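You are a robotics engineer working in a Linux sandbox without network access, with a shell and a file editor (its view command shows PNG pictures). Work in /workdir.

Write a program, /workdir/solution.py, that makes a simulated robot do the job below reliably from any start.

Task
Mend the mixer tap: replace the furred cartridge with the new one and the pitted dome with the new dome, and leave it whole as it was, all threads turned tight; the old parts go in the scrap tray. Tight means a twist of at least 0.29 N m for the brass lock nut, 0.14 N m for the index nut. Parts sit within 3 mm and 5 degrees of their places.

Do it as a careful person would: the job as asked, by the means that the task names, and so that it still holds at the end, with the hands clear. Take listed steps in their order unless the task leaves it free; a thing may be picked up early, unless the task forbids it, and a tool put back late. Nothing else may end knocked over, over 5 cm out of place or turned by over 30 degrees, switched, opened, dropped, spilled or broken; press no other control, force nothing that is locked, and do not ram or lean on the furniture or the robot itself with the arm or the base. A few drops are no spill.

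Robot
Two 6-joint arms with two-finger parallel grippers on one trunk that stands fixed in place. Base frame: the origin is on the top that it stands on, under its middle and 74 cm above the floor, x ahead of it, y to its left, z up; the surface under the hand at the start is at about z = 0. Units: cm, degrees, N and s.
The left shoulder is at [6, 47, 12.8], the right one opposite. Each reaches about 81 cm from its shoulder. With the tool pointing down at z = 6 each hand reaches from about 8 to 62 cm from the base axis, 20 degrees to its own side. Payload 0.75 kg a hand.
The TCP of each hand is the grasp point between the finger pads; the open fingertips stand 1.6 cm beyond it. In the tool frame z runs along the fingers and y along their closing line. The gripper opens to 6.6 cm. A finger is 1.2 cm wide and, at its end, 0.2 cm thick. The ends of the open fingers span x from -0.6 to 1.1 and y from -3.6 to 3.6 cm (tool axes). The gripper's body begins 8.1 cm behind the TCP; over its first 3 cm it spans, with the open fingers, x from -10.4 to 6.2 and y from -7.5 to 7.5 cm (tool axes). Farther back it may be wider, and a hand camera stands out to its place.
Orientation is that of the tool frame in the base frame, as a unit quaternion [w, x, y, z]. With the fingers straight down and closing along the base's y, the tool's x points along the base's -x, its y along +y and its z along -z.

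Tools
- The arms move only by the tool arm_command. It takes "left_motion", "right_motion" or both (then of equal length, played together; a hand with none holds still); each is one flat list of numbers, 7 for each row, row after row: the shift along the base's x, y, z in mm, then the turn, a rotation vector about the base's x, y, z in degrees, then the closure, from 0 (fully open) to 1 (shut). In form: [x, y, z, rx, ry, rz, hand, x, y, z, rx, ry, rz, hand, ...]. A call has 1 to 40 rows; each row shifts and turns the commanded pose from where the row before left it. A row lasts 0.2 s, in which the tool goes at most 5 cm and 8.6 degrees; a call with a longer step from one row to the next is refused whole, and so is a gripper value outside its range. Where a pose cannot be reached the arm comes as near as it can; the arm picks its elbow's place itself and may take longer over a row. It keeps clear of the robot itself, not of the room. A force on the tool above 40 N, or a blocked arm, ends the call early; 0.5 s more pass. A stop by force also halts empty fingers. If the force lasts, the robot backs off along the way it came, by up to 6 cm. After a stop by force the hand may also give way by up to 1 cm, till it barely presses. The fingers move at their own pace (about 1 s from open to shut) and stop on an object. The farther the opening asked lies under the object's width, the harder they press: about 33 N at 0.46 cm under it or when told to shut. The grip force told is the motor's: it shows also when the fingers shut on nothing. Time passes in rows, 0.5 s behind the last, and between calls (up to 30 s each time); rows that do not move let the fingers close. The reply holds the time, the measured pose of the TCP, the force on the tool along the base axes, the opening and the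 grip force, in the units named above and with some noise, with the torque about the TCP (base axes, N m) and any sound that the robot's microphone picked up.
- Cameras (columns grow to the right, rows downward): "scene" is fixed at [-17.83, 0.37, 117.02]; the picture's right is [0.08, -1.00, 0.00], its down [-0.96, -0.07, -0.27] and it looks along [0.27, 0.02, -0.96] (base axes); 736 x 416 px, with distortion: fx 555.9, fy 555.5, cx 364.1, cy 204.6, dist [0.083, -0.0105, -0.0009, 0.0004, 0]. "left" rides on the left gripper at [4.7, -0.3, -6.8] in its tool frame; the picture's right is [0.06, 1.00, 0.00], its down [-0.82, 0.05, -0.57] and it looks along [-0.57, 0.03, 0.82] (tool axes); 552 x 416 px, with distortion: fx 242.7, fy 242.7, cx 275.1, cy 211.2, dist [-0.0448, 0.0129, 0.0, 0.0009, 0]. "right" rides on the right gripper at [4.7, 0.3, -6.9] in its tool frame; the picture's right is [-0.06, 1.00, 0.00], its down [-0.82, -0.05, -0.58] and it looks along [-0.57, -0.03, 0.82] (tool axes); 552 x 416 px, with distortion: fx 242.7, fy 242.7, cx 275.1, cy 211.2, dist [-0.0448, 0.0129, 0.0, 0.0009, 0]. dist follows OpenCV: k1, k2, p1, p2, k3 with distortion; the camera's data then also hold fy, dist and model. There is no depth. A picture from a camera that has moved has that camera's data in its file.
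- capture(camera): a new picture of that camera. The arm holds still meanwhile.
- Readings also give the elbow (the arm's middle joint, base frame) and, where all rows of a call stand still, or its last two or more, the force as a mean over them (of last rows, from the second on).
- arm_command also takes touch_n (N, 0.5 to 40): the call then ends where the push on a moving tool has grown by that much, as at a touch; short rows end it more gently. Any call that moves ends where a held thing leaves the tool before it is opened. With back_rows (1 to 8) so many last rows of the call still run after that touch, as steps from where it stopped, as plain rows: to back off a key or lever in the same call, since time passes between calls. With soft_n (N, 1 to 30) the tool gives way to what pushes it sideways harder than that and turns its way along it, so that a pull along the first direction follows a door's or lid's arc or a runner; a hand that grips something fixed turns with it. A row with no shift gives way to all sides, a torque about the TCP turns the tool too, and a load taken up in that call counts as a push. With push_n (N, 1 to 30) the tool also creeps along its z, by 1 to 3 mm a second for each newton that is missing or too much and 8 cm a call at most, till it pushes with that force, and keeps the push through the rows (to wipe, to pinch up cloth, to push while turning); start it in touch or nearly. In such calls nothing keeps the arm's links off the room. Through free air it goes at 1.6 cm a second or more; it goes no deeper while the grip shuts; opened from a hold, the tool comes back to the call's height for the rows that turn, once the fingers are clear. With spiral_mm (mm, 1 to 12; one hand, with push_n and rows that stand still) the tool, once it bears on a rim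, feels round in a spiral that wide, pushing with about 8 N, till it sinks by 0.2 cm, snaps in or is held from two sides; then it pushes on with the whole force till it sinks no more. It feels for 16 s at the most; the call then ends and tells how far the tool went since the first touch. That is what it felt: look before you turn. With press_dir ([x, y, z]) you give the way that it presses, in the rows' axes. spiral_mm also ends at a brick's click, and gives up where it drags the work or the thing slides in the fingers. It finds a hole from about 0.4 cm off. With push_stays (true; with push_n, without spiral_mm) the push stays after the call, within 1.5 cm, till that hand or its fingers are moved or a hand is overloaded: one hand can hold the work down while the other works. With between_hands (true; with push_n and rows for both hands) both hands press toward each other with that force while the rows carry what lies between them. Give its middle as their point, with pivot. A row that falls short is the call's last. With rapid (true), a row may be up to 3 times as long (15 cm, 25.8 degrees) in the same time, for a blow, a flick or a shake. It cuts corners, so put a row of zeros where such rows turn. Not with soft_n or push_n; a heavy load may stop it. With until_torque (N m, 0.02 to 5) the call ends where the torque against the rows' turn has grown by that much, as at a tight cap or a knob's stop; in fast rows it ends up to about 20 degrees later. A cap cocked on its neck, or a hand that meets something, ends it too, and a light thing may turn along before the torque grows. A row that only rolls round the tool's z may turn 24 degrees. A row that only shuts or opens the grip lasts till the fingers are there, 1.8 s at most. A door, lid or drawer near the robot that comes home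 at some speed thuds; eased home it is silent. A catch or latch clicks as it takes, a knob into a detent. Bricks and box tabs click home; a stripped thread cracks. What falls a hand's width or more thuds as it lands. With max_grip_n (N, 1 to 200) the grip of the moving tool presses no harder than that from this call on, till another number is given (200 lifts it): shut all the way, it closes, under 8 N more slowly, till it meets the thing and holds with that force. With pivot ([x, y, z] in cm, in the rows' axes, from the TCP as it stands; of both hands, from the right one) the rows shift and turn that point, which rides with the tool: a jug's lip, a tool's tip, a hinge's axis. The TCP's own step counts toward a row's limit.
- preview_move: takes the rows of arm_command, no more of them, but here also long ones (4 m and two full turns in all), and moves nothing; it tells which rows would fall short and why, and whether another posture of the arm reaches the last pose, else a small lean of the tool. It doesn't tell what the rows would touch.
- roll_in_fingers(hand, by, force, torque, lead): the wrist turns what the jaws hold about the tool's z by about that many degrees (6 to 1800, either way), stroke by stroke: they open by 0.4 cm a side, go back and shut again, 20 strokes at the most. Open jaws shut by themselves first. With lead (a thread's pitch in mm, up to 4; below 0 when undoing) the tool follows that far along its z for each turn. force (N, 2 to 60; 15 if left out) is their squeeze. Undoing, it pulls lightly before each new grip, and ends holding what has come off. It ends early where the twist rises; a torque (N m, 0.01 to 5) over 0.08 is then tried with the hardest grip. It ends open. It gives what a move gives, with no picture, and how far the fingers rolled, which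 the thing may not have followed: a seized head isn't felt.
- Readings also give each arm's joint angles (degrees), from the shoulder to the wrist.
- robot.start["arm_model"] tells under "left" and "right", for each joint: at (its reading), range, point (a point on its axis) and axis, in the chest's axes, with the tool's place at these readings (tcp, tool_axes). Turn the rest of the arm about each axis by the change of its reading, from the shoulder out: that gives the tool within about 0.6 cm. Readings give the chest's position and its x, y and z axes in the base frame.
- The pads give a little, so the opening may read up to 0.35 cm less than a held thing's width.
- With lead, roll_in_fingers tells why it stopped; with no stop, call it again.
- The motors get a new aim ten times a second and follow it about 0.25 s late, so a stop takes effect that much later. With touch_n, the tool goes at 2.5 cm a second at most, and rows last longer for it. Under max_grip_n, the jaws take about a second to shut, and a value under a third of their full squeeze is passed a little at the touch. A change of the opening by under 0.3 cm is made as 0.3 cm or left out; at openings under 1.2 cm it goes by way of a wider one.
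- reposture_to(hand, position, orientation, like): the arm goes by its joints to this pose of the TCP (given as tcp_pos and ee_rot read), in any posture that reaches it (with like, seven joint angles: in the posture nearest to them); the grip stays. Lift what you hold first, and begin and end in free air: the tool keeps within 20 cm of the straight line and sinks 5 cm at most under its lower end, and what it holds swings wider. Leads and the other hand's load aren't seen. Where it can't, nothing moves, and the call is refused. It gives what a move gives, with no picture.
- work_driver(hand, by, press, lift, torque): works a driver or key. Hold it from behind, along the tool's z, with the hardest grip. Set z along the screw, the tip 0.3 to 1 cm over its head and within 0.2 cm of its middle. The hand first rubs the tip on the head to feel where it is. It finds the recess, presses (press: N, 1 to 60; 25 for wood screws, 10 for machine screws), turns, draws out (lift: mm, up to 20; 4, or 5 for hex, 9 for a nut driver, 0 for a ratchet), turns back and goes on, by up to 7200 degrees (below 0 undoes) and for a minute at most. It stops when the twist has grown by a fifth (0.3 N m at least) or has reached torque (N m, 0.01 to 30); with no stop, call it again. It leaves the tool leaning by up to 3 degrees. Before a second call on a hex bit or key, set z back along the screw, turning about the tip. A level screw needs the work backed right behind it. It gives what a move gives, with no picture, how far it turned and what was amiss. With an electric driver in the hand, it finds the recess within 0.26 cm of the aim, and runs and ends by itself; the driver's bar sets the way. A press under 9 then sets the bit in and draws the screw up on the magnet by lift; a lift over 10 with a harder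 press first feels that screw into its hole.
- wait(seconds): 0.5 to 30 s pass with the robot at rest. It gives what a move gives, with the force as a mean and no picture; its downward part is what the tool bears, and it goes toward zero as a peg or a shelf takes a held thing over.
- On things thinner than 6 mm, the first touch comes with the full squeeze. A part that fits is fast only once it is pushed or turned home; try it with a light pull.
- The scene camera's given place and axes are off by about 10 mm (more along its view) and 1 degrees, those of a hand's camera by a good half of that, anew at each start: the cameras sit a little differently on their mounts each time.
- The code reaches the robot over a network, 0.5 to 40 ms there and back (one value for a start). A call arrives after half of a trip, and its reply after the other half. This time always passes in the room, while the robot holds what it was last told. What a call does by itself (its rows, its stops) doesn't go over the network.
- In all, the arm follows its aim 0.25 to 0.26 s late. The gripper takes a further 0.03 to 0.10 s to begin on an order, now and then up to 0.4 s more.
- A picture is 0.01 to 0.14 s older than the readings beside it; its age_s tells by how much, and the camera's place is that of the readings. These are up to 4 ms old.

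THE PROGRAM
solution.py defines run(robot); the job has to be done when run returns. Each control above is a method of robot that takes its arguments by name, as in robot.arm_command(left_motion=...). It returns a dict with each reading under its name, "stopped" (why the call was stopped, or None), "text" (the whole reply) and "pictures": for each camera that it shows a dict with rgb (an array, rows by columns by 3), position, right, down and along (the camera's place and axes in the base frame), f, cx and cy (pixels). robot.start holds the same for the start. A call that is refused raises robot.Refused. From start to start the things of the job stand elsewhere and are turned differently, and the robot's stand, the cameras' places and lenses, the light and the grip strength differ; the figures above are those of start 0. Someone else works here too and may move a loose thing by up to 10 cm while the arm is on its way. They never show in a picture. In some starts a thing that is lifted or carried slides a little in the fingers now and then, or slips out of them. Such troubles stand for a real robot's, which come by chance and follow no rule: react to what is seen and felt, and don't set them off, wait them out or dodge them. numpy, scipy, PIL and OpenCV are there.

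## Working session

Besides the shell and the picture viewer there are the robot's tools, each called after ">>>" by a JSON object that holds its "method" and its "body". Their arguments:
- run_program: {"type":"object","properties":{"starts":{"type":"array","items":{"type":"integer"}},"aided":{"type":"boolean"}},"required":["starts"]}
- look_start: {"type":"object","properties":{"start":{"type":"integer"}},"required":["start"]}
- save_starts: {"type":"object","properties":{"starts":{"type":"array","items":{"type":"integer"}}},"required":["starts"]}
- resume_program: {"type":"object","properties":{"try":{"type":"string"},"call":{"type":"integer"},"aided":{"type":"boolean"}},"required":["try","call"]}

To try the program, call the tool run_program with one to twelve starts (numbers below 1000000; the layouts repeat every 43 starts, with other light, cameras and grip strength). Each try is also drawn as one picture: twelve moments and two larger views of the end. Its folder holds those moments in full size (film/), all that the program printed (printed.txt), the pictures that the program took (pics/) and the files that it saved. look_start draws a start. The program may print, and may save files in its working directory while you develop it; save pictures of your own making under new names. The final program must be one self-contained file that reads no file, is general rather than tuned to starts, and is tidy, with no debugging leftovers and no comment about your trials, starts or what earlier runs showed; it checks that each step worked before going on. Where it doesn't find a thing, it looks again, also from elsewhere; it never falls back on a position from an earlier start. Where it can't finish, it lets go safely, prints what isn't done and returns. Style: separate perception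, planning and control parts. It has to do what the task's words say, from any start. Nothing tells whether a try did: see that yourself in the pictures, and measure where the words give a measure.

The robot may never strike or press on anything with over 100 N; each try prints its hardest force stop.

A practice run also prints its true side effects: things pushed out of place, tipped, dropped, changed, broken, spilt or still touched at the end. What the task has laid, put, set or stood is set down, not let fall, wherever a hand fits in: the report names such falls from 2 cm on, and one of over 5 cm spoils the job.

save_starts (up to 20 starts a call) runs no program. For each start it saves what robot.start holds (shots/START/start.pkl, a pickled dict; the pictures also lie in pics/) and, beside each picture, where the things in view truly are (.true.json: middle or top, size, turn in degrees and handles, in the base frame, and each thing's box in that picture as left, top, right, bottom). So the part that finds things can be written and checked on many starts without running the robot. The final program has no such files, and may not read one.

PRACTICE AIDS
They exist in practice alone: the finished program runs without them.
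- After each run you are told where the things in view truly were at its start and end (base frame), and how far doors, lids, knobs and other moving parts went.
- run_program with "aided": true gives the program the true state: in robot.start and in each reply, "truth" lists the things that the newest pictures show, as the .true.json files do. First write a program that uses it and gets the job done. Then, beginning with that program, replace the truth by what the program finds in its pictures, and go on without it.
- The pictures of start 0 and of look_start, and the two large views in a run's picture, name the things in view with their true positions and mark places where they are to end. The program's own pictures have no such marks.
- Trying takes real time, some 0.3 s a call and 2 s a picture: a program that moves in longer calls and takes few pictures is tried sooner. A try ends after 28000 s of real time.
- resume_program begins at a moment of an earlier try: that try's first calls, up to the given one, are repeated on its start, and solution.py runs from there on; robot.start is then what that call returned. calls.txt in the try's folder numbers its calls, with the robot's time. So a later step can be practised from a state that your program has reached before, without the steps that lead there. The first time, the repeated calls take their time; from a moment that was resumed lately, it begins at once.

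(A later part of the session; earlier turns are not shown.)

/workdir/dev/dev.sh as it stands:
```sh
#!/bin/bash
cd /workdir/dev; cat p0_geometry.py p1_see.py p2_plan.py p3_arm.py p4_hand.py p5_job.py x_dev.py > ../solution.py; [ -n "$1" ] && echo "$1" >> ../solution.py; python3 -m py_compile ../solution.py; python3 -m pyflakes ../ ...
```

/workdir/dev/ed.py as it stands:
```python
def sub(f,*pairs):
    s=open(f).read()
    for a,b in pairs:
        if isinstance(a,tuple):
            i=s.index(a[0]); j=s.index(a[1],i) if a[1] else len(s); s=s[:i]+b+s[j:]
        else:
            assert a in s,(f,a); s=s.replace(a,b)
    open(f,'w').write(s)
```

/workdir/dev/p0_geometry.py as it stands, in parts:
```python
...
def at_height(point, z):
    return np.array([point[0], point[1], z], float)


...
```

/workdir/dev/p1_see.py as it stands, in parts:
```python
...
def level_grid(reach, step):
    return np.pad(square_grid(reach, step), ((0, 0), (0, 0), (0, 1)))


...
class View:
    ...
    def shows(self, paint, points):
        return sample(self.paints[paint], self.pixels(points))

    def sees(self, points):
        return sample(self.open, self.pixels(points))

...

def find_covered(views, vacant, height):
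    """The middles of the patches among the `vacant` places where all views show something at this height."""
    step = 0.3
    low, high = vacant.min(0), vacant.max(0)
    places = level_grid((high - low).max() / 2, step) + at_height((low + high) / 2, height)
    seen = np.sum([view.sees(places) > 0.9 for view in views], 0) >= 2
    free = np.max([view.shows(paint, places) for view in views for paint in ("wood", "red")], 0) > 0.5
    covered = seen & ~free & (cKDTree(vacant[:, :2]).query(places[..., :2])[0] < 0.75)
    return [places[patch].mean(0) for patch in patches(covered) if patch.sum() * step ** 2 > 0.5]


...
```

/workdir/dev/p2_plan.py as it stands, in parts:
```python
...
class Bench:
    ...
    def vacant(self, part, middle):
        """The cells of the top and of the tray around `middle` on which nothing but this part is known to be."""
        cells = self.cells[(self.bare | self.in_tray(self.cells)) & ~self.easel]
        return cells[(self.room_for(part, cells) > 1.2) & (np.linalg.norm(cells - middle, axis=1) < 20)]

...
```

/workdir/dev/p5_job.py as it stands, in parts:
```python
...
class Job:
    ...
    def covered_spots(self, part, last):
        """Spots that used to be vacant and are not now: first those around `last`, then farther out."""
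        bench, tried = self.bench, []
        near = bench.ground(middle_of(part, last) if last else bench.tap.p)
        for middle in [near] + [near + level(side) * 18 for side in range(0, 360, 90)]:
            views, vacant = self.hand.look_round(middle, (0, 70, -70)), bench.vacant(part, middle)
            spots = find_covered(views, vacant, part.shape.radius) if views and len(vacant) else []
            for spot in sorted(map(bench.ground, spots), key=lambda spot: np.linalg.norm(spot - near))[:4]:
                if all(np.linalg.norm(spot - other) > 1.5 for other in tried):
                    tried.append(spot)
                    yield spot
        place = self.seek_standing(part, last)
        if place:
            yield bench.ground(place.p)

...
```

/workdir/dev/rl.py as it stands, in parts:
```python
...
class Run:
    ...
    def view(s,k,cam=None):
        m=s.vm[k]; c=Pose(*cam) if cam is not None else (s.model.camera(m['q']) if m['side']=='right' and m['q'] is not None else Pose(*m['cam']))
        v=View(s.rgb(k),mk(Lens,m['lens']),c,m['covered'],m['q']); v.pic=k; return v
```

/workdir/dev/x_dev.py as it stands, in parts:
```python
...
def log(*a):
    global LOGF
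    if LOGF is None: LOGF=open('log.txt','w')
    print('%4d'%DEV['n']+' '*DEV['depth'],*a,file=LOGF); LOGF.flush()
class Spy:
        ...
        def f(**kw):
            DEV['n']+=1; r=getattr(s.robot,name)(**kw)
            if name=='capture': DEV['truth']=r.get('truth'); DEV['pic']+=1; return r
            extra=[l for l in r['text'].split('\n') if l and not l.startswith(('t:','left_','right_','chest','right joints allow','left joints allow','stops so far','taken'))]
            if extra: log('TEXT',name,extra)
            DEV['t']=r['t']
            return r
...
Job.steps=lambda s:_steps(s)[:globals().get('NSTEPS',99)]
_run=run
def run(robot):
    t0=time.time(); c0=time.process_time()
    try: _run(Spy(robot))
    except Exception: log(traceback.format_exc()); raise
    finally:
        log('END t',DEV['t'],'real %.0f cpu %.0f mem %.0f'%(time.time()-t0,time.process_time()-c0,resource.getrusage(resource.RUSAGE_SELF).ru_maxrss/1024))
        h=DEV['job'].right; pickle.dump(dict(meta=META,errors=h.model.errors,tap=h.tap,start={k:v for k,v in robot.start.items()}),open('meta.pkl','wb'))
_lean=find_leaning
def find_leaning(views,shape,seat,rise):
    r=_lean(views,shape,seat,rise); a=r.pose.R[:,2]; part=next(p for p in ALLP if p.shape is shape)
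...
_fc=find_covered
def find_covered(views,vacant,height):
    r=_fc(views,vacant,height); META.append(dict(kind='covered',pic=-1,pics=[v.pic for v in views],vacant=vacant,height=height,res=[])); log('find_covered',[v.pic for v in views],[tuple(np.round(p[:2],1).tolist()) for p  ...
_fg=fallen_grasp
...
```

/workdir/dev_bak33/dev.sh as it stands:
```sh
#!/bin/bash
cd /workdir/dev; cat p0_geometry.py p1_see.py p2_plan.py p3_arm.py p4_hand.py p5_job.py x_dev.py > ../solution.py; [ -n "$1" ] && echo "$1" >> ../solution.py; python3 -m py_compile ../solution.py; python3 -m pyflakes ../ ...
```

```bash
cd /workdir/dev; cat rl.py; grep -l find_covered ../runs/050*/log.txt; grep -h -A1 find_covered ../runs/0[45]*/log.txt | cut -c1-200 | grep -v '^--' | head -70
```

```text
from see import *
exec(open('/workdir/dev/p2_plan.py').read())
BYNAME={p.name:p for p in PARTS.values()}
class Run:
    def __init__(s,tag):
        s.dir=sorted(glob.glob(f'/workdir/runs/{tag}*'))[-1]; d=pickle.load(open(s.dir+'/meta.pkl','rb')); s.__dict__.update(d)
        fs=[f for f in glob.glob(s.dir+'/pics/*.png') if not f.split('/')[-1].startswith('000')]
        s.files=[None]+sorted(fs,key=lambda f:int(f.split('/')[-1].split('_')[0]))
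        s.vm={m['pic']:m for m in s.meta if m['kind']=='view'}
        s.model=ArmModel(s.start,'right'); s.model.errors=s.errors
    def rgb(s,k): return cv2.imread(s.files[k])[...,::-1].copy()
    def view(s,k,cam=None):
        m=s.vm[k]; c=Pose(*cam) if cam is not None else (s.model.camera(m['q']) if m['side']=='right' and m['q'] is not None else Pose(*m['cam']))
        v=View(s.rgb(k),mk(Lens,m['lens']),c,m['covered'],m['q']); v.pic=k; return v
../runs/050_start142/log.txt
../runs/050_start156/log.txt
../runs/050_start195/log.txt
 199      find_covered [23, 24, 25] [(17.0, -22.0), (36.8, -12.9), (35.3, -10.8), (4.9, -6.6), (2.0, -5.7), (23.7, 7.7)]
 274      find_covered [23, 24, 25, 26, 27, 28, 29, 30, 31, 32, 33, 34, 35, 36, 37, 38, 39, 40, 41, 42, 43, 44, 45, 46, 47] [(59.1, -63.5), (56.5, -50.8), (-10.1, -45.6), (-11.7, -43.3), (-2.8, -28.8)
 274     > seek_standing index nut [ 17.73 -24.11   0.  ]/0
 372      find_covered [73, 74, 75] [(8.9, -44.8), (16.9, -22.0), (35.7, -11.4), (2.0, -5.7), (22.4, 7.9)]
 447      find_covered [73, 74, 75, 76, 77, 78, 79, 80, 81, 82, 83, 84, 85, 86, 87, 88, 89, 90, 91, 92, 93, 94, 95, 96, 97] [(59.1, -63.6), (56.7, -51.0), (11.5, -46.7), (-7.7, -45.5), (8.9, -45.3), (
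 447     > seek_standing index nut [ 17.73 -24.11   0.  ]/0
 553      find_covered [126, 127, 128] [(7.8, -45.0), (16.8, -22.0), (36.8, -13.0), (35.2, -10.8), (2.0, -5.7), (17.3, 6.4), (22.5, 7.8)]
 626      find_covered [126, 127, 128, 129, 130, 131, 132, 133, 134, 135, 136, 137, 138, 139, 140, 141, 142, 143, 144, 145, 146, 147, 148, 149, 150] [(59.1, -63.6), (59.0, -52.8), (61.6, -53.4), (56.5
 626     > seek_standing index nut [ 17.73 -24.11   0.  ]/0
 729      find_covered [179, 180, 181] [(7.8, -44.9), (16.8, -22.0), (35.8, -11.4), (4.6, -7.4), (2.0, -5.7), (17.2, 6.5), (22.4, 7.8)]
 803      find_covered [179, 180, 181, 182, 183, 184, 185, 186, 187, 188, 189, 190, 191, 192, 193, 194, 195, 196, 197, 198, 199, 200, 201, 202, 203] [(59.1, -63.5), (59.8, -52.9), (56.5, -50.7), (9.4,
 803     > seek_standing index nut [ 17.73 -24.11   0.  ]/0
 199      find_covered [23, 24, 25] [(5.0, -26.5), (3.1, -22.3), (10.2, -19.5), (9.8, 4.5), (-1.1, 6.6), (26.2, 9.1)]
 261      find_covered [23, 24, 25, 27, 28, 29, 30, 31, 32, 33, 34, 35, 36, 37, 38, 39, 40, 41, 42, 43, 44] [(59.8, -70.8), (64.0, -59.8), (61.6, -45.7), (65.0, -43.3), (14.5, -41.8), (5.5, -26.4), (2
 261     > seek_standing index nut [ 11.07 -11.03   0.  ]/0
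 344      find_covered [66, 67, 68] [(4.8, -26.5), (4.8, -24.5), (7.5, -24.0), (2.9, -22.6), (10.2, -19.6), (9.6, 4.7), (-1.2, 6.6), (26.3, 9.1)]
 401      find_covered [66, 67, 68, 69, 70, 71, 72, 73, 74, 75, 76, 77, 78, 79, 80, 81, 82, 83, 84, 85, 86] [(59.9, -70.9), (64.1, -60.2), (61.7, -45.3), (64.9, -43.2), (14.6, -41.8), (5.4, -26.4), (2
 401     > seek_standing index nut [ 11.07 -11.03   0.  ]/0
 481      find_covered [108, 109, 110] [(5.1, -26.5), (4.9, -24.5), (7.5, -24.0), (3.0, -22.4), (10.2, -19.6), (9.0, 4.4), (-1.3, 6.5), (26.2, 9.1)]
 541      find_covered [108, 109, 110, 111, 112, 113, 114, 115, 116, 117, 118, 119, 120, 121, 122, 123, 124, 125, 126, 127, 128] [(59.7, -70.7), (63.8, -59.8), (61.6, -45.2), (64.9, -43.3), (14.6, -41
 541     > seek_standing index nut [ 11.07 -11.03   0.  ]/0
 626      find_covered [150, 151, 152] [(5.0, -26.5), (4.8, -24.6), (7.5, -24.0), (3.1, -22.3), (10.2, -19.6), (9.0, 4.4), (-1.2, 6.6), (26.2, 9.1)]
 688      find_covered [150, 151, 152, 153, 154, 155, 156, 157, 158, 159, 160, 161, 162, 163, 164, 165, 166, 167, 168, 169, 170] [(59.9, -70.8), (63.9, -59.9), (61.8, -45.6), (64.9, -43.3), (14.5, -41
 688     > seek_standing index nut [ 11.07 -11.03   0.  ]/0
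 219      find_covered [23, 24, 25] [(15.7, 11.5)]
 278      find_covered [23, 24, 25, 26, 27, 28, 29, 30, 31, 32, 33, 34, 35, 36, 37, 38, 39, 40, 41, 42, 43] [(63.8, -47.5), (3.9, -26.1), (-2.3, 5.7)]
 278     > seek_standing index nut [ 37.56 -14.53   0.  ]/0
 356      find_covered [65, 66, 67] [(15.9, 11.5)]
 412      find_covered [65, 66, 67, 68, 69, 70, 71, 72, 73, 74, 75, 76, 77, 78, 79, 80, 81, 82, 83, 84, 85] [(63.7, -47.4), (3.9, -26.1), (-2.3, 5.6)]
 412     > seek_standing index nut [ 37.56 -14.53   0.  ]/0
 488      find_covered [107, 108, 109] [(15.9, 11.6)]
 543      find_covered [107, 108, 109, 110, 111, 112, 113, 114, 115, 116, 117, 118, 119, 120, 121, 122, 123, 124, 125, 126, 127] [(63.8, -47.5), (4.1, -26.2), (-2.3, 5.6)]
 543     > seek_standing index nut [ 37.56 -14.53   0.  ]/0
 620      find_covered [149, 150, 151] [(15.9, 11.5)]
 679      find_covered [149, 150, 151, 152, 153, 154, 155, 156, 157, 158, 159, 160, 161, 162, 163, 164, 165, 166, 167, 168, 169] [(63.8, -47.5), (4.2, -26.3)]
 679     > seek_standing index nut [ 37.56 -14.53   0.  ]/0
 208      find_covered [23, 24, 25] [(26.2, -24.3), (10.0, 2.7)]
 222      find_fallen [26, 27, 28] [ 26.2  -24.26   0.  ] [ 25.88 -24.09   1.81]/y-0/t0 s0.35 all ['0.00', '0.32', '0.35'] mid [ 25.88 -24.09   1.01] [([25.4, -24.1, 1.2], 90)] 1s OK
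 271      find_covered [32, 33, 34] [(36.8, -16.6)]
 285      find_fallen [35, 36, 37] [ 36.8  -16.57   0.  ] [ 36.56 -16.95   1.51]/y-0/t0 s0.59 all ['0.00', '0.19', '0.59'] mid [ 36.56 -16.95   0.71] [([36.1, -16.9, 0.8], 180)] 1s OK
 338      find_covered [41, 42, 43] [(34.9, -14.8)]
 352      find_fallen [44, 45, 46] [ 34.94 -14.81   0.  ] [ 34.14 -15.53   1.14]/side15 s0.46 all ['0.00', '0.46', '0.29'] mid [ 34.92 -15.33   1.14] [([34.4, -15.3, 1.2], 90)] 1s OK
 534    find_covered [66, 67, 68] [(4.8, -35.7), (5.7, -26.4), (6.0, -25.0), (7.7, -24.9), (17.2, -17.6), (-2.8, 6.6), (26.1, 9.0)]
 548    find_fallen [69, 70, 71] [ 17.21 -17.64   0.  ] [ 18.71 -18.66   2.66]/side147 s0.64 all ['0.18', '0.64', '0.21'] mid [ 16.87 -17.45   2.66] [([16.4, -17.4, 2.7], 90)] 2s OK
 558      find_covered [72, 73, 74] [(7.8, -25.0), (16.8, -17.5), (12.4, -2.6), (11.6, 3.0)]
 614      find_covered [72, 73, 74, 75, 76, 77, 78, 79, 80, 81, 82, 83, 84, 85, 86, 87, 88, 89, 90, 91, 92] [(43.0, -71.8), (47.5, -71.5), (60.4, -69.7), (64.5, -55.9), (62.2, -43.4), (5.6, -26.5), (6
 614     > seek_standing pitted dome [ 18.71 -18.66   2.66]/side147
 641    find_covered [97, 98, 99] [(6.4, -26.5), (7.8, -25.2), (16.9, -17.6), (12.4, -2.5), (11.4, 2.7)]
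 698    find_covered [97, 98, 99, 100, 101, 102, 103, 104, 105, 106, 107, 108, 109, 110, 111, 112, 113, 114, 115, 116, 117] [(44.2, -71.7), (60.4, -69.7), (64.5, -55.9), (62.3, -43.4), (5.5, -26.5), (
 698   > seek_standing pitted dome [ 16.63 -16.71  -0.03]/0
 711      find_covered [119, 120, 121] [(7.8, -25.0), (16.9, -17.6), (12.3, -2.6), (11.4, 2.7)]
 768      find_covered [119, 120, 121, 122, 123, 124, 125, 126, 127, 128, 129, 130, 131, 132, 133, 134, 135, 136, 137, 138, 139] [(44.6, -71.6), (60.4, -69.7), (64.5, -55.9), (62.2, -43.4), (5.7, -26.
 768     > seek_standing pitted dome [ 16.75 -17.31  -0.  ]/-0
 795    find_covered [144, 145, 146] [(6.4, -26.5), (7.8, -25.3), (16.9, -17.6), (12.4, -2.6), (11.7, 2.9)]
 853    find_covered [144, 145, 146, 147, 148, 149, 150, 151, 152, 153, 154, 155, 156, 157, 158, 159, 160, 161, 162, 163, 164] [(44.3, -71.6), (60.4, -69.7), (64.5, -55.9), (62.2, -43.4), (5.6, -26.5)
 853   > seek_standing pitted dome [ 16.77 -17.21  -0.03]/-0
 865      find_covered [166, 167, 168] [(6.4, -26.5), (7.8, -25.2), (16.9, -17.6), (12.3, -2.6), (11.7, 2.9)]
 924      find_covered [166, 167, 168, 169, 170, 171, 172, 173, 174, 175, 176, 177, 178, 179, 180, 181, 182, 183, 184, 185, 186] [(44.4, -71.6), (60.3, -69.7), (64.5, -55.9), (62.2, -43.4), (5.7, -26.
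 924     > seek_standing pitted dome [ 16.71 -17.22  -0.03]/-0
 953    find_covered [191, 192, 193] [(7.8, -25.3), (16.9, -17.6), (12.4, -2.6), (11.4, 2.7)]
1013    find_covered [191, 192, 193, 194, 195, 196, 197, 198, 199, 200, 201, 202, 203, 204, 205, 206, 207, 208, 209, 210, 211] [(42.9, -71.8), (47.4, -71.6), (60.4, -69.7), (64.5, -55.9), (62.2, -43.5
1013   > seek_standing pitted dome [ 16.76 -17.22  -0.  ]/-0
1026      find_covered [213, 214, 215] [(16.9, -17.5), (12.4, -2.5), (11.5, 2.9)]
1086      find_covered [213, 214, 215, 216, 217, 218, 219, 220, 221, 222, 223, 224, 225, 226, 227, 228, 229, 230, 231, 232, 233] [(43.3, -71.7), (47.4, -71.6), (60.4, -69.7), (64.4, -55.9), (62.3, -43
1086     > seek_standing pitted dome [ 16.79 -17.17   0.01]/0
 201      find_covered [23, 24, 25] [(4.4, -31.5), (32.8, -26.3), (43.7, -21.9), (13.1, -6.2), (25.6, 7.8), (29.9, 6.9)]
 264      find_covered [23, 24, 25, 26, 27, 28, 29, 30, 31, 32, 33, 34, 35, 36, 37, 38, 39, 40, 41, 42, 43, 44, 45] [(13.3, -51.7), (32.5, -26.4)]
 264     > seek_standing index nut [ 13.46 -20.19   0.  ]/0
 355      find_covered [69, 70, 71] [(4.7, -31.6), (32.8, -26.2), (43.6, -21.8), (12.2, -6.2), (29.8, 6.8), (25.8, 7.7)]
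 417      find_covered [69, 70, 71, 72, 73, 74, 75, 76, 77, 78, 79, 80, 81, 82, 83, 84, 85, 86, 87, 88, 89, 90, 91] [(13.4, -50.3), (32.5, -26.2)]
```

```bash
cd /workdir/dev && cat > e53.py <<'EOF'
from ed import sub
sub('p1_see.py',
('''def find_covered(views, vacant, height):
    """The middles of the patches among the `vacant` places where all views show something at this height."""
    step = 0.3
''','''def find_covered(views, vacant, shape):
    """The middles of the patches among the `vacant` places where all views show a thing no bigger than the part."""
    step, largest = 0.3, 6.6 * shape.size * shape.radius
'''),
("at_height((low + high) / 2, height)", "at_height((low + high) / 2, shape.radius)"),
("if patch.sum() * step ** 2 > 0.5]", "if 0.5 < patch.sum() * step ** 2 < largest]"))
sub('p5_job.py', ("find_covered(views, vacant, part.shape.radius)", "find_covered(views, vacant, part.shape)"))
sub('x_dev.py', ("""def find_covered(views,vacant,height):
    r=_fc(views,vacant,height);""","""_patches=patches
def patches(m):
    r=_patches(m); DEV['areas']=[round(float(p.sum())*0.09,1) for p in r if p.sum()*0.09>0.5]; return r
def find_covered(views,vacant,shape):
    height=shape.radius; r=_fc(views,vacant,shape); log('areas',DEV['areas'],'largest %.0f'%(6.6*shape.size*shape.radius));"""),
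("""_run=run
""","""_run=run
for _n in ('survey','persist'):
    def _w(f):
        def g(*a,**k):
            try: return f(*a,**k)
            except Trouble: raise
            except Exception: log('CRASH',traceback.format_exc()); raise
        return g
    setattr(Job,_n,_w(getattr(Job,_n)))
"""))
EOF
python3 e53.py && ./dev.sh && cat > t16.py <<'EOF'
from rl import *
for tag in ('050_start142','050_start156','050_start195'):
    r=Run(tag)
    for m in r.meta:
        if m['kind']=='covered':
            views=[r.view(k,r.vm[k]['cam']) for k in m['pics']]; vacant=m['vacant']; step=0.3
            low, high = vacant.min(0), vacant.max(0)
            places = level_grid((high - low).max() / 2, step) + at_height((low + high) / 2, m['height'])
            seen = np.sum([view.sees(places) > 0.9 for view in views], 0) >= 2
            free = np.max([view.shows(paint, places) for view in views for paint in ("wood", "red")], 0) > 0.5
            covered = seen & ~free & (cKDTree(vacant[:, :2]).query(places[..., :2])[0] < 0.75)
            print(tag,m['height'],[(np.round(places[p].mean(0)[:2],1),round(p.sum()*0.09,1)) for p in patches(covered) if p.sum()*0.09>0.5])
EOF
python3 t16.py
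```

```text
050_start142 2.18 [(array([ 14.3, -30.4]), np.float64(1.4)), (array([  4.3, -17.3]), np.float64(20.1))]
050_start156 1.75 [(array([ 8.3, -2.7]), np.float64(0.6)), (array([ 9.9, -1.2]), np.float64(5.4)), (array([-7.5,  4. ]), np.float64(6.0)), (array([17.1,  4.1]), np.float64(0.9)), (array([14.9,  8. ]), np.float64(3.1))]
050_start156 2.36 [(array([ 40.3, -27. ]), np.float64(14.3)), (array([ 30.3, -10.6]), np.float64(0.5))]
050_start195 2.78 []
050_start195 2.78 []
050_start195 2.78 []
050_start195 2.78 []
050_start195 2.78 [(array([-2.1,  5.6]), np.float64(0.9)), (array([17. , 12.1]), np.float64(14.7)), (array([21.2, 10.3]), np.float64(4.8)), (array([11.9, 14.1]), np.float64(5.6))]
```

```bash
cd /workdir/dev && sed -i 's/0.3, 6.6 \* shape.size/0.3, 5 * shape.size/' p1_see.py && sed -i 's/6.6\*shape.size/5*shape.size/' x_dev.py && ./dev.sh; grep -n -E 'TAP|locate|seek_|USE|TROUBLE|find_covered|> install|> discard' ../runs/050_start195/log.txt | cut -c1-260 | head -50
```

```text
18:  94 TAP [18.89  0.8   0.  ]/1 true [19.  0.  0.] lever 121.4 tray [ 26.81 -18.98   0.  ]/66 [26.6, -19.9, 1.3] [('new cartridge', array([29.98, -5.65,  0.  ]), [29.8, -6.6, 5.0]), ('new dome', array([13.21, 14.19, -0.01]), [13.4, 13.9, 2.2])]
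59: 276 > discard pitted dome
68: 300   > locate_tray
96: 430 > discard furred cartridge
105: 460   > locate_tray
112: 485 > install new cartridge
115: 485    > locate new cartridge
116: 485     > seek_standing new cartridge [29.98 -5.65  0.  ]/0
136: 573 > install lock nut
139: 573    > locate lock nut
140: 573     > seek_standing lock nut [ 38.04 -31.83  -0.  ]/-165
173: 755 > install new dome
176: 755    > locate new dome
177: 755     > seek_standing new dome [13.21 14.19 -0.01]/0
199: 828     > seek_fallen new dome [13.21 14.19 -0.01]/0
200: 831      find_covered [89] []
201: 834      find_covered [90] []
202: 837      find_covered [91] []
203: 842      find_covered [92] []
204: 851      find_covered [93, 94, 95] [(-2.1, 5.6), (17.0, 12.1), (21.2, 10.3), (11.9, 14.1)]
205: 870      > seek_standing new dome [13.21 14.19 -0.01]/0
228: 944     USE left
269: 985     > seek_standing new dome [13.21 14.19 -0.01]/0
287:1040 > install lever
289:1040   USE right
291:1043    > locate lever
292:1043     > seek_standing lever [ 42.96 -21.85   0.  ]/76
298:1052    !! TROUBLE in grip the lever is not where it was p [ 42.97 -21.6    5.54] w 5.99
302:1055    > locate lever
303:1055     > seek_standing lever [ 43.05 -21.67   0.02]/76
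326:1135 > install index nut
329:1135    > locate index nut
330:1135     > seek_standing index nut [ 10.91 -17.08   0.  ]/-120
370:1360  > discard pitted dome
371:1360   > locate_tray
372:1368   > locate pitted dome
373:1368    > seek_standing pitted dome [ 28.08 -21.57   0.4 ]/165
375:1371  > discard furred cartridge
376:1371   > locate_tray
377:1377   > locate furred cartridge
378:1377    > seek_standing furred cartridge [ 25.4  -14.53   0.4 ]/120
```

>>> {"method": "run_program", "body": {"starts": [227,228,229,230,231,232,233,234,235,236,237,238], "aided": true}}

```text
start 227: the program ran to its end; ended at 1294 s after 1211 calls; force stops 0; side effects: none; picture: runs/052_start227/film.png
truly, at the start (base frame, cm): new cartridge middle [19.9, -21.7, 5.0], turned -28.0 degrees; new dome middle [41.1, -22.1, 2.2], turned 114.0 degrees; tap lever middle [27.3, -2.0, 19.0], turned -150.0 degrees; index nut middle [29.0, -5.0, 20.5], turned -150.0 degrees; pitted dome middle [29.0, -5.0, 15.1], turned -150.0 degrees; mixer scrap top [24.1, -38.1, 0.4], turned -68.0 degrees; scrap tray middle [24.1, -38.1, 1.3], turned -68.0 degrees; large float middle [10.0, -29.0, 1.3], turned -79.0 degrees
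truly, at the end (base frame, cm): new dome middle [29.0, -5.1, 15.1], turned 143.0 degrees; tap lever middle [27.3, -2.0, 19.0], turned -150.0 degrees; index nut middle [29.0, -5.0, 20.5], turned -146.0 degrees; furred cartridge middle [25.7, -34.1, 5.4], turned 180.0 degrees; pitted dome middle [22.7, -41.2, 2.6], turned -150.0 degrees; mixer scrap top [24.2, -38.1, 0.4], turned -68.0 degrees; scrap tray middle [24.2, -38.1, 1.3], turned -68.0 degrees; large float middle [10.0, -29.0, 1.3], turned -79.0 degrees
The lock nut is tightened to about 0.60 N m.
The index nut is tightened to about 0.23 N m.
The tap is mended.

start 228: the program ran to its end; ended at 1583 s after 1320 calls; force stops 0; side effects: none; picture: runs/052_start228/film.png
truly, at the start (base frame, cm): new cartridge middle [32.0, 10.9, 5.0], turned 52.0 degrees; new dome middle [18.8, -0.1, 2.2], turned -117.0 degrees; tap lever middle [32.3, -2.0, 19.0], turned -150.0 degrees; index nut middle [34.0, -5.0, 20.5], turned -150.0 degrees; pitted dome middle [34.0, -5.0, 15.1], turned -150.0 degrees; mixer scrap top [40.9, -22.5, 0.4], turned -82.0 degrees; tap leaflet middle [52.3, 33.4, 13.3], turned -110.0 degrees; scrap tray middle [40.9, -22.5, 1.3], turned -82.0 degrees; large float middle [15.0, -29.0, 1.3], turned -79.0 degrees
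truly, at the end (base frame, cm): new cartridge middle [34.0, -5.0, 15.6], turned 70.0 degrees; new dome middle [34.0, -5.0, 15.1], turned 137.0 degrees; brass lock nut middle [34.0, -5.0, 14.7], turned -165.0 degrees; tap lever middle [32.3, -2.1, 19.0], turned -149.0 degrees; index nut middle [34.0, -5.0, 20.5], turned -71.0 degrees; furred cartridge middle [37.4, -19.7, 5.4], turned 158.0 degrees; pitted dome middle [43.2, -24.2, 2.6], turned 117.0 degrees; mixer scrap top [40.9, -22.5, 0.4], turned -82.0 degrees; tap leaflet middle [52.3, 33.4, 13.3], turned -110.0 degrees; large float middle [15.0, -29.0, 1.3], turned -79.0 degrees; small float middle [7.0, -65.0, 1.1], turned -7.0 degrees
The lock nut is tightened to about 0.48 N m.
The part left the fingers; trying again.
The index nut is tightened to about 0.24 N m.
The tap is mended.

start 229: the program ran to its end; ended at 1333 s after 1161 calls; force stops 0; side effects: none; picture: runs/052_start229/film.png
truly, at the start (base frame, cm): new cartridge middle [14.6, -12.4, 5.0], turned -102.0 degrees; new dome middle [12.6, 8.3, 2.2], turned -101.0 degrees; tap lever middle [22.3, 3.0, 19.0], turned -150.0 degrees; index nut middle [24.0, 0.0, 20.5], turned -150.0 degrees; pitted dome middle [24.0, 0.0, 15.1], turned -150.0 degrees; mixer scrap top [30.5, -32.7, 0.4], turned -111.0 degrees; scrap tray middle [30.5, -32.7, 1.3], turned -111.0 degrees; tap leaflet middle [48.5, 27.0, 13.3], turned -89.0 degrees; large float middle [5.0, -24.0, 1.3], turned -79.0 degrees
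truly, at the end (base frame, cm): new dome middle [24.1, 0.0, 15.1], turned -55.0 degrees; tap lever middle [22.3, 2.9, 19.0], turned -150.0 degrees; index nut middle [24.0, 0.0, 20.5], turned -76.0 degrees; furred cartridge middle [28.7, -28.8, 5.4], turned -105.0 degrees; pitted dome middle [31.8, -35.7, 2.6], turned 165.0 degrees; mixer scrap top [30.5, -32.7, 0.4], turned -111.0 degrees; tap leaflet middle [48.5, 27.0, 13.3], turned -89.0 degrees; scrap tray middle [30.5, -32.7, 1.3], turned -111.0 degrees; easing oil cap middle [66.0, -58.0, 15.2], turned -103.0 degrees
The lock nut is tightened to about 0.55 N m.
The index nut is tightened to about 0.23 N m.
The tap is mended.

start 230: the program ran to its end; ended at 1216 s after 1133 calls; force stops 0; side effects: none; picture: runs/052_start230/film.png
truly, at the start (base frame, cm): new cartridge middle [45.6, -14.6, 5.0], turned 138.0 degrees; new dome middle [54.7, -16.0, 2.2], turned -122.0 degrees; tap lever middle [27.3, -2.0, 19.0], turned -150.0 degrees; index nut middle [29.0, -5.0, 20.5], turned -150.0 degrees; pitted dome middle [29.0, -5.0, 15.1], turned -150.0 degrees; mixer scrap top [27.2, -37.7, 0.4], turned -83.0 degrees; scrap tray middle [27.2, -37.7, 1.3], turned -83.0 degrees; large float middle [10.0, -29.0, 1.3], turned -79.0 degrees
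truly, at the end (base frame, cm): new dome middle [29.0, -4.9, 15.1], turned -92.0 degrees; tap lever middle [27.3, -2.0, 19.0], turned -150.0 degrees; index nut middle [29.0, -5.0, 20.5], turned -87.0 degrees; furred cartridge middle [30.0, -34.1, 5.4], turned 180.0 degrees; pitted dome middle [25.5, -39.9, 2.6], turned -165.0 degrees; mixer scrap top [27.2, -37.7, 0.4], turned -83.0 degrees; scrap tray middle [27.2, -37.7, 1.3], turned -83.0 degrees; large float middle [10.0, -29.0, 1.3], turned -79.0 degrees
The lock nut is tightened to about 0.53 N m.
The index nut is tightened to about 0.23 N m.
The tap is mended.

start 231: the program ran to its end; ended at 1168 s after 1097 calls; force stops 0; side effects: none; picture: runs/052_start231/film.png
truly, at the start (base frame, cm): new cartridge middle [27.7, -23.3, 5.0], turned -171.0 degrees; new dome middle [28.1, -14.5, 2.2], turned 27.0 degrees; tap lever middle [17.3, -2.0, 19.0], turned -150.0 degrees; index nut middle [19.0, -5.0, 20.5], turned -150.0 degrees; pitted dome middle [19.0, -5.0, 15.1], turned -150.0 degrees; mixer scrap top [23.7, -36.3, 0.4], turned -78.0 degrees; scrap tray middle [23.7, -36.3, 1.3], turned -78.0 degrees; easing oil cap middle [61.0, -63.0, 15.2], turned -103.0 degrees; tap grease lid middle [59.0, -50.0, 4.2], turned -86.0 degrees; tap leaflet middle [39.9, 13.6, 13.3], turned -76.0 degrees; tap grease tub middle [59.0, -50.0, 2.4], turned -86.0 degrees
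truly, at the end (base frame, cm): new dome middle [19.0, -5.1, 15.1], turned 162.0 degrees; tap lever middle [17.3, -2.1, 19.0], turned -149.0 degrees; index nut middle [19.0, -5.0, 20.5], turned -63.0 degrees; furred cartridge middle [25.9, -32.8, 5.4], turned -180.0 degrees; pitted dome middle [22.0, -38.8, 2.6], turned 105.0 degrees; mixer scrap top [23.7, -36.3, 0.4], turned -78.0 degrees; scrap tray middle [23.7, -36.3, 1.3], turned -78.0 degrees; easing oil cap middle [61.0, -63.0, 15.2], turned -103.0 degrees; tap grease lid middle [59.0, -50.0, 4.2], turned -86.0 degrees; tap leaflet middle [39.9, 13.6, 13.3], turned -76.0 degrees; tap grease tub middle [59.0, -50.0, 2.4], turned -86.0 degrees
The lock nut is tightened to about 0.49 N m.
The index nut is tightened to about 0.36 N m.
The tap is mended.

start 232: the program ran to its end; ended at 1279 s after 1142 calls; force stops 0; side effects: none; picture: runs/052_start232/film.png
truly, at the start (base frame, cm): new cartridge middle [9.0, -14.7, 5.0], turned 160.0 degrees; new dome middle [39.2, 4.0, 2.2], turned -30.0 degrees; tap lever middle [22.3, 3.0, 19.0], turned -150.0 degrees; index nut middle [24.0, 0.0, 20.5], turned -150.0 degrees; pitted dome middle [24.0, 0.0, 15.1], turned -150.0 degrees; mixer scrap top [22.6, -31.4, 0.4], turned -107.0 degrees; scrap tray middle [22.6, -31.4, 1.3], turned -107.0 degrees; tap leaflet middle [54.7, 31.4, 13.3], turned -92.0 degrees; large float middle [5.0, -24.0, 1.3], turned -79.0 degrees
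truly, at the end (base frame, cm): new dome middle [24.0, 0.0, 15.1], turned -2.0 degrees; tap lever middle [22.2, 2.9, 19.0], turned -149.0 degrees; index nut middle [24.0, 0.0, 20.5], turned -60.0 degrees; furred cartridge middle [20.8, -27.2, 5.4], turned -150.0 degrees; pitted dome middle [23.9, -34.2, 2.6], turned 166.0 degrees; mixer scrap top [22.6, -31.4, 0.4], turned -107.0 degrees; tap leaflet middle [54.7, 31.4, 13.3], turned -92.0 degrees; scrap tray middle [22.6, -31.4, 1.3], turned -107.0 degrees; easing oil cap middle [66.0, -58.0, 15.2], turned -103.0 degrees
The lock nut is tightened to about 0.48 N m.
The index nut is tightened to about 0.23 N m.
The tap is mended.

start 233: the program ran to its end; ended at 1177 s after 1106 calls; force stops 0; side effects: none; picture: runs/052_start233/film.png
truly, at the start (base frame, cm): new cartridge middle [9.7, -7.3, 5.0], turned 177.0 degrees; new dome middle [18.0, -16.5, 2.2], turned 10.0 degrees; tap lever middle [22.3, -2.0, 19.0], turned -150.0 degrees; index nut middle [24.0, -5.0, 20.5], turned -150.0 degrees; pitted dome middle [24.0, -5.0, 15.1], turned -150.0 degrees; mixer scrap top [34.0, -30.9, 0.4], turned -67.0 degrees; scrap tray middle [34.0, -30.9, 1.3], turned -67.0 degrees; tap leaflet middle [54.0, 27.5, 13.3], turned -106.0 degrees; large float middle [5.0, -29.0, 1.3], turned -79.0 degrees
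truly, at the end (base frame, cm): new dome middle [24.1, -5.0, 15.1], turned -139.0 degrees; tap lever middle [22.3, -2.0, 19.0], turned -150.0 degrees; index nut middle [24.0, -5.0, 20.5], turned -47.0 degrees; furred cartridge middle [35.5, -26.8, 5.4], turned -148.0 degrees; pitted dome middle [32.6, -33.6, 2.6], turned 121.0 degrees; mixer scrap top [34.0, -30.9, 0.4], turned -67.0 degrees; tap leaflet middle [54.0, 27.5, 13.3], turned -106.0 degrees; scrap tray middle [34.0, -30.9, 1.3], turned -67.0 degrees; easing oil cap middle [66.0, -63.0, 15.2], turned -103.0 degrees
The lock nut is tightened to about 0.60 N m.
The index nut is tightened to about 0.22 N m.
The tap is mended.

start 234: the program ran to its end; ended at 1318 s after 1137 calls; force stops 0; side effects: none; picture: runs/052_start234/film.png
truly, at the start (base frame, cm): new cartridge middle [9.6, -11.4, 5.0], turned 46.0 degrees; new dome middle [14.4, -0.7, 2.2], turned 162.0 degrees; tap lever middle [22.3, 3.0, 19.0], turned -150.0 degrees; index nut middle [24.0, 0.0, 20.5], turned -150.0 degrees; pitted dome middle [24.0, 0.0, 15.1], turned -150.0 degrees; mixer scrap top [20.6, -29.3, 0.4], turned 29.0 degrees; tap leaflet middle [42.1, 39.7, 13.3], turned -76.0 degrees; scrap tray middle [20.6, -29.3, 1.3], turned 29.0 degrees; large float middle [5.0, -24.0, 1.3], turned -79.0 degrees
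truly, at the end (base frame, cm): new dome middle [24.0, 0.0, 15.1], turned -153.0 degrees; tap lever middle [22.3, 2.9, 19.0], turned -150.0 degrees; index nut middle [24.0, 0.0, 20.5], turned -65.0 degrees; furred cartridge middle [21.9, -25.0, 5.4], turned -151.0 degrees; pitted dome middle [19.7, -32.2, 2.6], turned -135.0 degrees; mixer scrap top [20.6, -29.3, 0.4], turned 29.0 degrees; tap leaflet middle [42.1, 39.7, 13.3], turned -76.0 degrees; scrap tray middle [20.6, -29.3, 1.3], turned 29.0 degrees; easing oil cap middle [66.0, -58.0, 15.2], turned -103.0 degrees
The lock nut is tightened to about 0.62 N m.
The index nut is tightened to about 0.24 N m.
The tap is mended.

start 235: the program ran to its end; ended at 1325 s after 1203 calls; force stops 0; side effects: none; picture: runs/052_start235/film.png
truly, at the start (base frame, cm): new cartridge middle [20.1, -18.5, 5.0], turned 63.0 degrees; new dome middle [18.0, 5.0, 2.2], turned 131.0 degrees; tap lever middle [27.3, -2.0, 19.0], turned -150.0 degrees; index nut middle [29.0, -5.0, 20.5], turned -150.0 degrees; pitted dome middle [29.0, -5.0, 15.1], turned -150.0 degrees; mixer scrap top [37.1, -32.2, 0.4], turned -85.0 degrees; scrap tray middle [37.1, -32.2, 1.3], turned -85.0 degrees; large float middle [10.0, -29.0, 1.3], turned -79.0 degrees
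truly, at the end (base frame, cm): new dome middle [29.0, -5.0, 15.1], turned 176.0 degrees; tap lever middle [27.3, -2.0, 19.0], turned -150.0 degrees; index nut middle [29.0, -5.0, 20.5], turned -88.0 degrees; furred cartridge middle [33.7, -29.4, 5.4], turned 165.0 degrees; pitted dome middle [39.2, -34.3, 2.6], turned -165.0 degrees; mixer scrap top [37.1, -32.2, 0.4], turned -85.0 degrees; scrap tray middle [37.1, -32.2, 1.3], turned -85.0 degrees; large float middle [10.0, -29.0, 1.3], turned -79.0 degrees
The part left the fingers; trying again.
The lock nut is tightened to about 0.58 N m.
The index nut is tightened to about 0.23 N m.
The tap is mended.

start 236: the program ran to its end; ended at 1141 s after 1070 calls; force stops 0; side effects: none; picture: runs/052_start236/film.png
truly, at the start (base frame, cm): new cartridge middle [12.1, -9.5, 5.0], turned 47.0 degrees; new dome middle [40.0, -20.3, 2.2], turned 126.0 degrees; tap lever middle [22.3, -2.0, 19.0], turned -150.0 degrees; index nut middle [24.0, -5.0, 20.5], turned -150.0 degrees; pitted dome middle [24.0, -5.0, 15.1], turned -150.0 degrees; mixer scrap top [25.2, -36.2, 0.4], turned -107.0 degrees; scrap tray middle [25.2, -36.2, 1.3], turned -107.0 degrees; large float middle [5.0, -29.0, 1.3], turned -79.0 degrees; tap leaflet middle [52.3, 24.1, 13.3], turned -84.0 degrees
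truly, at the end (base frame, cm): new dome middle [24.1, -5.0, 15.1], turned 141.0 degrees; tap lever middle [22.3, -2.0, 19.0], turned -150.0 degrees; index nut middle [24.0, -5.0, 20.5], turned -69.0 degrees; furred cartridge middle [23.2, -32.2, 5.4], turned -150.0 degrees; pitted dome middle [26.8, -38.9, 2.6], turned 165.0 degrees; mixer scrap top [25.3, -36.2, 0.4], turned -107.0 degrees; scrap tray middle [25.3, -36.2, 1.3], turned -107.0 degrees; tap leaflet middle [52.3, 24.1, 13.3], turned -84.0 degrees; easing oil cap middle [66.0, -63.0, 15.2], turned -103.0 degrees
The lock nut is tightened to about 0.62 N m.
The index nut is tightened to about 0.34 N m.
The tap is mended.

start 237: the program ran to its end; ended at 1353 s after 1158 calls; force stops 0; side effects: none; picture: runs/052_start237/film.png
truly, at the start (base frame, cm): new cartridge middle [32.4, -8.4, 5.0], turned -62.0 degrees; new dome middle [13.4, -5.6, 2.2], turned -158.0 degrees; tap lever middle [22.3, 3.0, 19.0], turned -150.0 degrees; index nut middle [24.0, 0.0, 20.5], turned -150.0 degrees; pitted dome middle [24.0, 0.0, 15.1], turned -150.0 degrees; mixer scrap top [18.9, -21.9, 0.4], turned -103.0 degrees; scrap tray middle [18.9, -21.9, 1.3], turned -103.0 degrees; tap leaflet middle [46.0, 27.5, 13.3], turned -83.0 degrees; large float middle [5.0, -24.0, 1.3], turned -79.0 degrees
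truly, at the end (base frame, cm): new dome middle [24.0, 0.0, 15.1], turned -69.0 degrees; tap lever middle [22.3, 3.0, 19.0], turned -151.0 degrees; index nut middle [24.0, 0.0, 20.5], turned -81.0 degrees; furred cartridge middle [16.6, -18.1, 5.4], turned -149.0 degrees; pitted dome middle [20.4, -24.6, 2.6], turned 169.0 degrees; mixer scrap top [18.9, -21.9, 0.4], turned -103.0 degrees; tap leaflet middle [46.0, 27.5, 13.3], turned -83.0 degrees; easing oil cap middle [66.0, -58.0, 15.2], turned -103.0 degrees
The lock nut is tightened to about 0.68 N m.
The index nut is tightened to about 0.24 N m.
The tap is mended.

start 238: the program ran to its end; ended at 1756 s after 1458 calls; force stops 0; side effects: none; picture: runs/052_start238/film.png
truly, at the start (base frame, cm): new cartridge middle [29.8, -6.6, 5.0], turned -49.0 degrees; new dome middle [13.4, 13.9, 2.2], turned 172.0 degrees; tap lever middle [17.3, 3.0, 19.0], turned -150.0 degrees; index nut middle [19.0, 0.0, 20.5], turned -150.0 degrees; pitted dome middle [19.0, 0.0, 15.1], turned -150.0 degrees; mixer scrap top [26.6, -19.9, 0.4], turned -115.0 degrees; scrap tray middle [26.6, -19.9, 1.3], turned -115.0 degrees; tap leaflet middle [43.9, 36.0, 13.3], turned -109.0 degrees; large float middle [0.0, -24.0, 1.3], turned -79.0 degrees
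truly, at the end (base frame, cm): new cartridge middle [19.0, 0.0, 15.6], turned -79.0 degrees; new dome middle [19.0, 0.1, 15.1], turned -173.0 degrees; brass lock nut middle [19.0, 0.0, 14.7], turned -177.0 degrees; tap lever middle [17.2, 2.9, 19.0], turned -148.0 degrees; index nut middle [19.0, 0.0, 20.5], turned -115.0 degrees; furred cartridge middle [24.9, -15.7, 5.4], turned -151.0 degrees; pitted dome middle [27.4, -22.5, 2.6], turned 149.0 degrees; mixer scrap top [26.6, -19.9, 0.4], turned -115.0 degrees; tap leaflet middle [43.9, 36.0, 13.3], turned -109.0 degrees; easing oil cap middle [61.0, -58.0, 15.2], turned -103.0 degrees; tap grease lid middle [59.0, -45.0, 4.2], turned -86.0 degrees; easing oil can middle [61.0, -58.0, 8.0], turned -103.0 degrees
The lock nut is tightened to about 0.54 N m.
A pose is out of reach; trying again.
The index nut is tightened to about 0.23 N m.
The tap is mended.
```

```bash
cd /workdir/runs; grep -n -B14 -A22 'TROUBLE' 052_start238/log.txt | cut -c1-220; echo; grep -n -A32 '> install index nut' 052_start227/log.txt | cut -c1-260
```

```text
189- 797         find 77 new dome [[ 0.94 -1.06 -0.01]/0 s0.02, [47.86 27.25 -0.  ]/0 s0.00, [-2.    4.33 -0.01]/-0 s0.00]
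190- 800         find 78 new dome [[ 40.84 -21.89   0.02]/-0 s0.01, [33.03 15.96  0.02]/-0 s0.00, [44.14 22.67  0.  ]/0 s0.00]
191- 801         find 79 new dome [[ 23.33 -22.76   0.02]/-0 s0.11, [ 51.58 -44.04   0.02]/0 s0.09, [ 50.35 -43.85  -0.01]/0 s0.07]
192- 801     > seek_fallen new dome [13.17 14.15 -0.01]/0
193- 804      areas [] largest 77
194- 804      find_covered [80] []
195- 807      areas [] largest 77
196- 807      find_covered [81] []
197- 810      areas [] largest 77
198- 810      find_covered [82] []
199- 815      areas [] largest 77
200- 815      find_covered [83] []
201- 826      areas [0.7, 0.9, 15.1, 6.3, 5.2] largest 77
202- 826      find_covered [84, 85, 86] [(-4.2, 5.8), (-1.9, 5.7), (17.2, 12.0), (21.7, 10.5), (12.0, 14.2)]
203: 836      !! TROUBLE in seek_fallen a pose is out of reach p [16.72  9.28 24.12] w 6.38
204- 836  > free_hand
205- 838  > pick new dome
206- 838   > stand_up new dome
207- 838    > locate new dome
208- 838     > seek_standing new dome [13.17 14.15 -0.01]/0
209- 841         find 89 new dome [[18.07  5.97  0.  ]/-0 s0.05, [ 0.01  2.92 -0.  ]/0 s0.02, [16.54  8.52 -0.  ]/-0 s0.00]
210- 846         find 90 new dome [[44.58 19.2  -0.03]/-0 s0.07, [44.32 18.64 -0.  ]/-0 s0.07, [ 61.61 -44.03  -0.02]/-0 s0.00]
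211- 850         find 91 new dome [[30.04 15.33  0.  ]/0 s0.03, [12.52 19.64 -0.01]/0 s0.03, [43.28 18.45 -0.03]/0 s0.02]
212- 853         find 92 new dome [[-2.2   4.67  0.01]/0 s0.00, [-11.85  23.47   0.  ]/-0 s0.00, [-12.5   24.51   0.02]/-0 s0.00]
213- 856         find 93 new dome [[13.09 14.22 -0.02]/-0 s0.37, [-1.14  3.78 -0.01]/0 s0.18, [62.44 19.75  0.  ]/0 s0.00]
214- 860         find 94 new dome [[13.23 14.44 -0.03]/-0 s0.09, [14.71 12.71 -0.01]/-0 s0.06]
215- 864         find 95 new dome [[-2.6   0.88 -0.01]/-0 s0.14, [ 2.49 -4.36 -0.  ]/-0 s0.00, [29.52 16.34  0.01]/-0 s0.00]
216- 868         find 96 new dome [[13.3  14.84  0.01]/0 s0.20, [13.52 19.38  0.03]/0 s0.04, [13.29 12.05  0.01]/0 s0.02]
217- 871         find 97 new dome [[ 28.24 -20.85   0.02]/0 s0.31, [ 62.23 -43.18   0.01]/0 s0.07, [27.94 -2.15  0.  ]/-0 s0.02]
218- 874         find 98 new dome [[ 27.92 -20.95  -0.01]/0 s0.24, [34.47 14.74  0.01]/0 s0.03, [26.79 -2.67  0.01]/-0 s0.01]
219- 877         find 99 new dome [[ 62.99 -43.12  -0.01]/-0 s0.13, [ 61.05 -43.42   0.02]/-0 s0.00, [ 44.08 -14.49  -0.01]/-0 s0.00]
220- 881         find 100 new dome [[13.02 14.57  0.01]/0 s0.28, [30.06 18.62  0.  ]/0 s0.00, [31.09 22.41 -0.02]/0 s0.00]
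221- 884         find 101 new dome [[13.27 14.42  0.01]/0 s0.33, [1.35 1.42 0.  ]/-0 s0.30, [0.04 2.23 0.  ]/0 s0.16]
222- 888         find 102 new dome [[13.18 14.45 -0.02]/-0 s0.10]
223- 892         find 103 new dome [[13.43 14.29  0.02]/0 s0.23, [-2.04  0.01  0.01]/-0 s0.06, [17.92 11.11  0.02]/0 s0.00]
224- 895         find 104 new dome [[43.44 18.23 -0.02]/-0 s0.05, [43.45 18.2  -0.01]/0 s0.05, [ 3.57  0.57 -0.01]/0 s0.05]
225- 898         find 105 new dome [[-5.35  2.92 -0.02]/-0 s0.04, [ 1.36 -1.54  0.  ]/0 s0.01, [-15.25   9.73  -0.01]/0 s0.00]

216: 902 > install index nut
217- 902  > pick index nut
218- 902   > stand_up index nut
219- 902    > locate index nut
220- 902     > seek_standing index nut [14.05 -6.85  0.  ]/-105
221- 907         find 71 index nut [[13.99 -6.86 -0.01]/0 s0.53]
222- 907   plan_pick right index nut [13.99 -6.86 -0.01]/0 -> [13.99 -6.86  1.99]/y90/t0 room 4.4
223- 907   > grip index nut [13.99 -6.86 -0.01]/0 [13.99 -6.86  1.99]/y90/t0
224- 912       find 72 index nut [[14.05 -6.85 -0.03]/-0 s0.68, [14.05 -6.85 -0.03]/-0 s0.68]
225- 912    measure index nut [13.99 -6.86 -0.01]/0 3.00 -> [14.05 -6.85 -0.03]/-0 TRUE [14.1 -6.9  0. ] tilt 0 err [-0.06  0.14 -0.03]
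226- 921    slide [14.05 -6.85  1.97]/y90/t0 4.00 -> -0.04 p [14.05 -6.88  1.93] F [0.3 0.1 1.5]
227- 922    close 30.00 -> 2.29
228- 925   inspect -> True index nut hold [ 0.04 -0.01  1.94] pitch -0.2 s0.79 TRUE [14.1 -6.7  4. ] tilt 0 err [-0.    0.17 -0.02]
229- 925  > mount index nut
230- 925   plan_put [29.02 -5.08 19.7 ] None -> [29.02 -5.08 19.7 ]/-30
231- 925   > lower_onto_tap .
232- 930    inspect -> True index nut hold [ 0.07 -0.    1.93] pitch 0.3 s0.84 TRUE [29.2 -5.2 22.2] tilt 1 err [-0.03 -0.05 -0.01]
233- 948    settle slow 10 [ 0.05 -0.01 -0.24] elbow 53
234- 952    slide [29.05 -5.04 21.73]/y60/t0 2.00 -> 0.77 p [28.86 -4.82 22.51] F [4.4 9.3 8.6]
235- 953    slide [29.05 -5.04 23.03]/y60/t0 25.00 -> 0.00 p [28.92 -4.94 23.03] F [-4.3 -9.2 -3.6]
236- 955    inspect -> True index nut hold [ 0.07 -0.    1.93] pitch 0.5 s0.78 TRUE [28.9 -4.9 21.1] tilt 0 err [-0.02  0.01 -0.01]
237- 967    settle slow 12 [ 0.03 -0.07 -0.07] elbow 53
238- 974    slide [29.04 -5.04 21.73]/y60/t0 2.00 -> 0.24 p [29.03 -5.07 21.97] F [2.  3.8 5.7]
239- 977    slide [29.04 -5.04 21.13]/y60/t0 2.00 -> 0.83 p [29.03 -5.07 21.97] F [1.5 1.9 7.5]
240- 981   > grip_on_tap index nut 178.74
241- 987    see_on_tap index nut -> [29.04 -5.1  20.05]/120 s0.77 TRUE [29.  -5.  20.1] tilt 0 err [ 0.02 -0.02 -0.05]
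242- 994    slide [29.02 -5.08 22.05]/y-181/t0 4.00 -> 0.03 p [29.07 -5.1  22.08] F [ 5.8 10.5  3.4]
243- 995    close 30.00 -> 2.29
244- 995   > screw_on index nut
245-1002    _tighten [0.08, 4.50, 0.14] [0.10, 0.10, 0.10] 40.00 -> [235.00, None] z 22.02 [0.09 0.04 0.06 0.08 0.07 0.08]
246-1008    close 30.00 -> 2.26
247-1015    _tighten [0.08, 4.50, 0.14] [0.10, 0.10, 0.10] 40.00 -> [235.00, None] z 22.00 [0.07 0.09 0.07 0.1  0.1  0.09]
248-1025    close 30.00 -> 2.26
```

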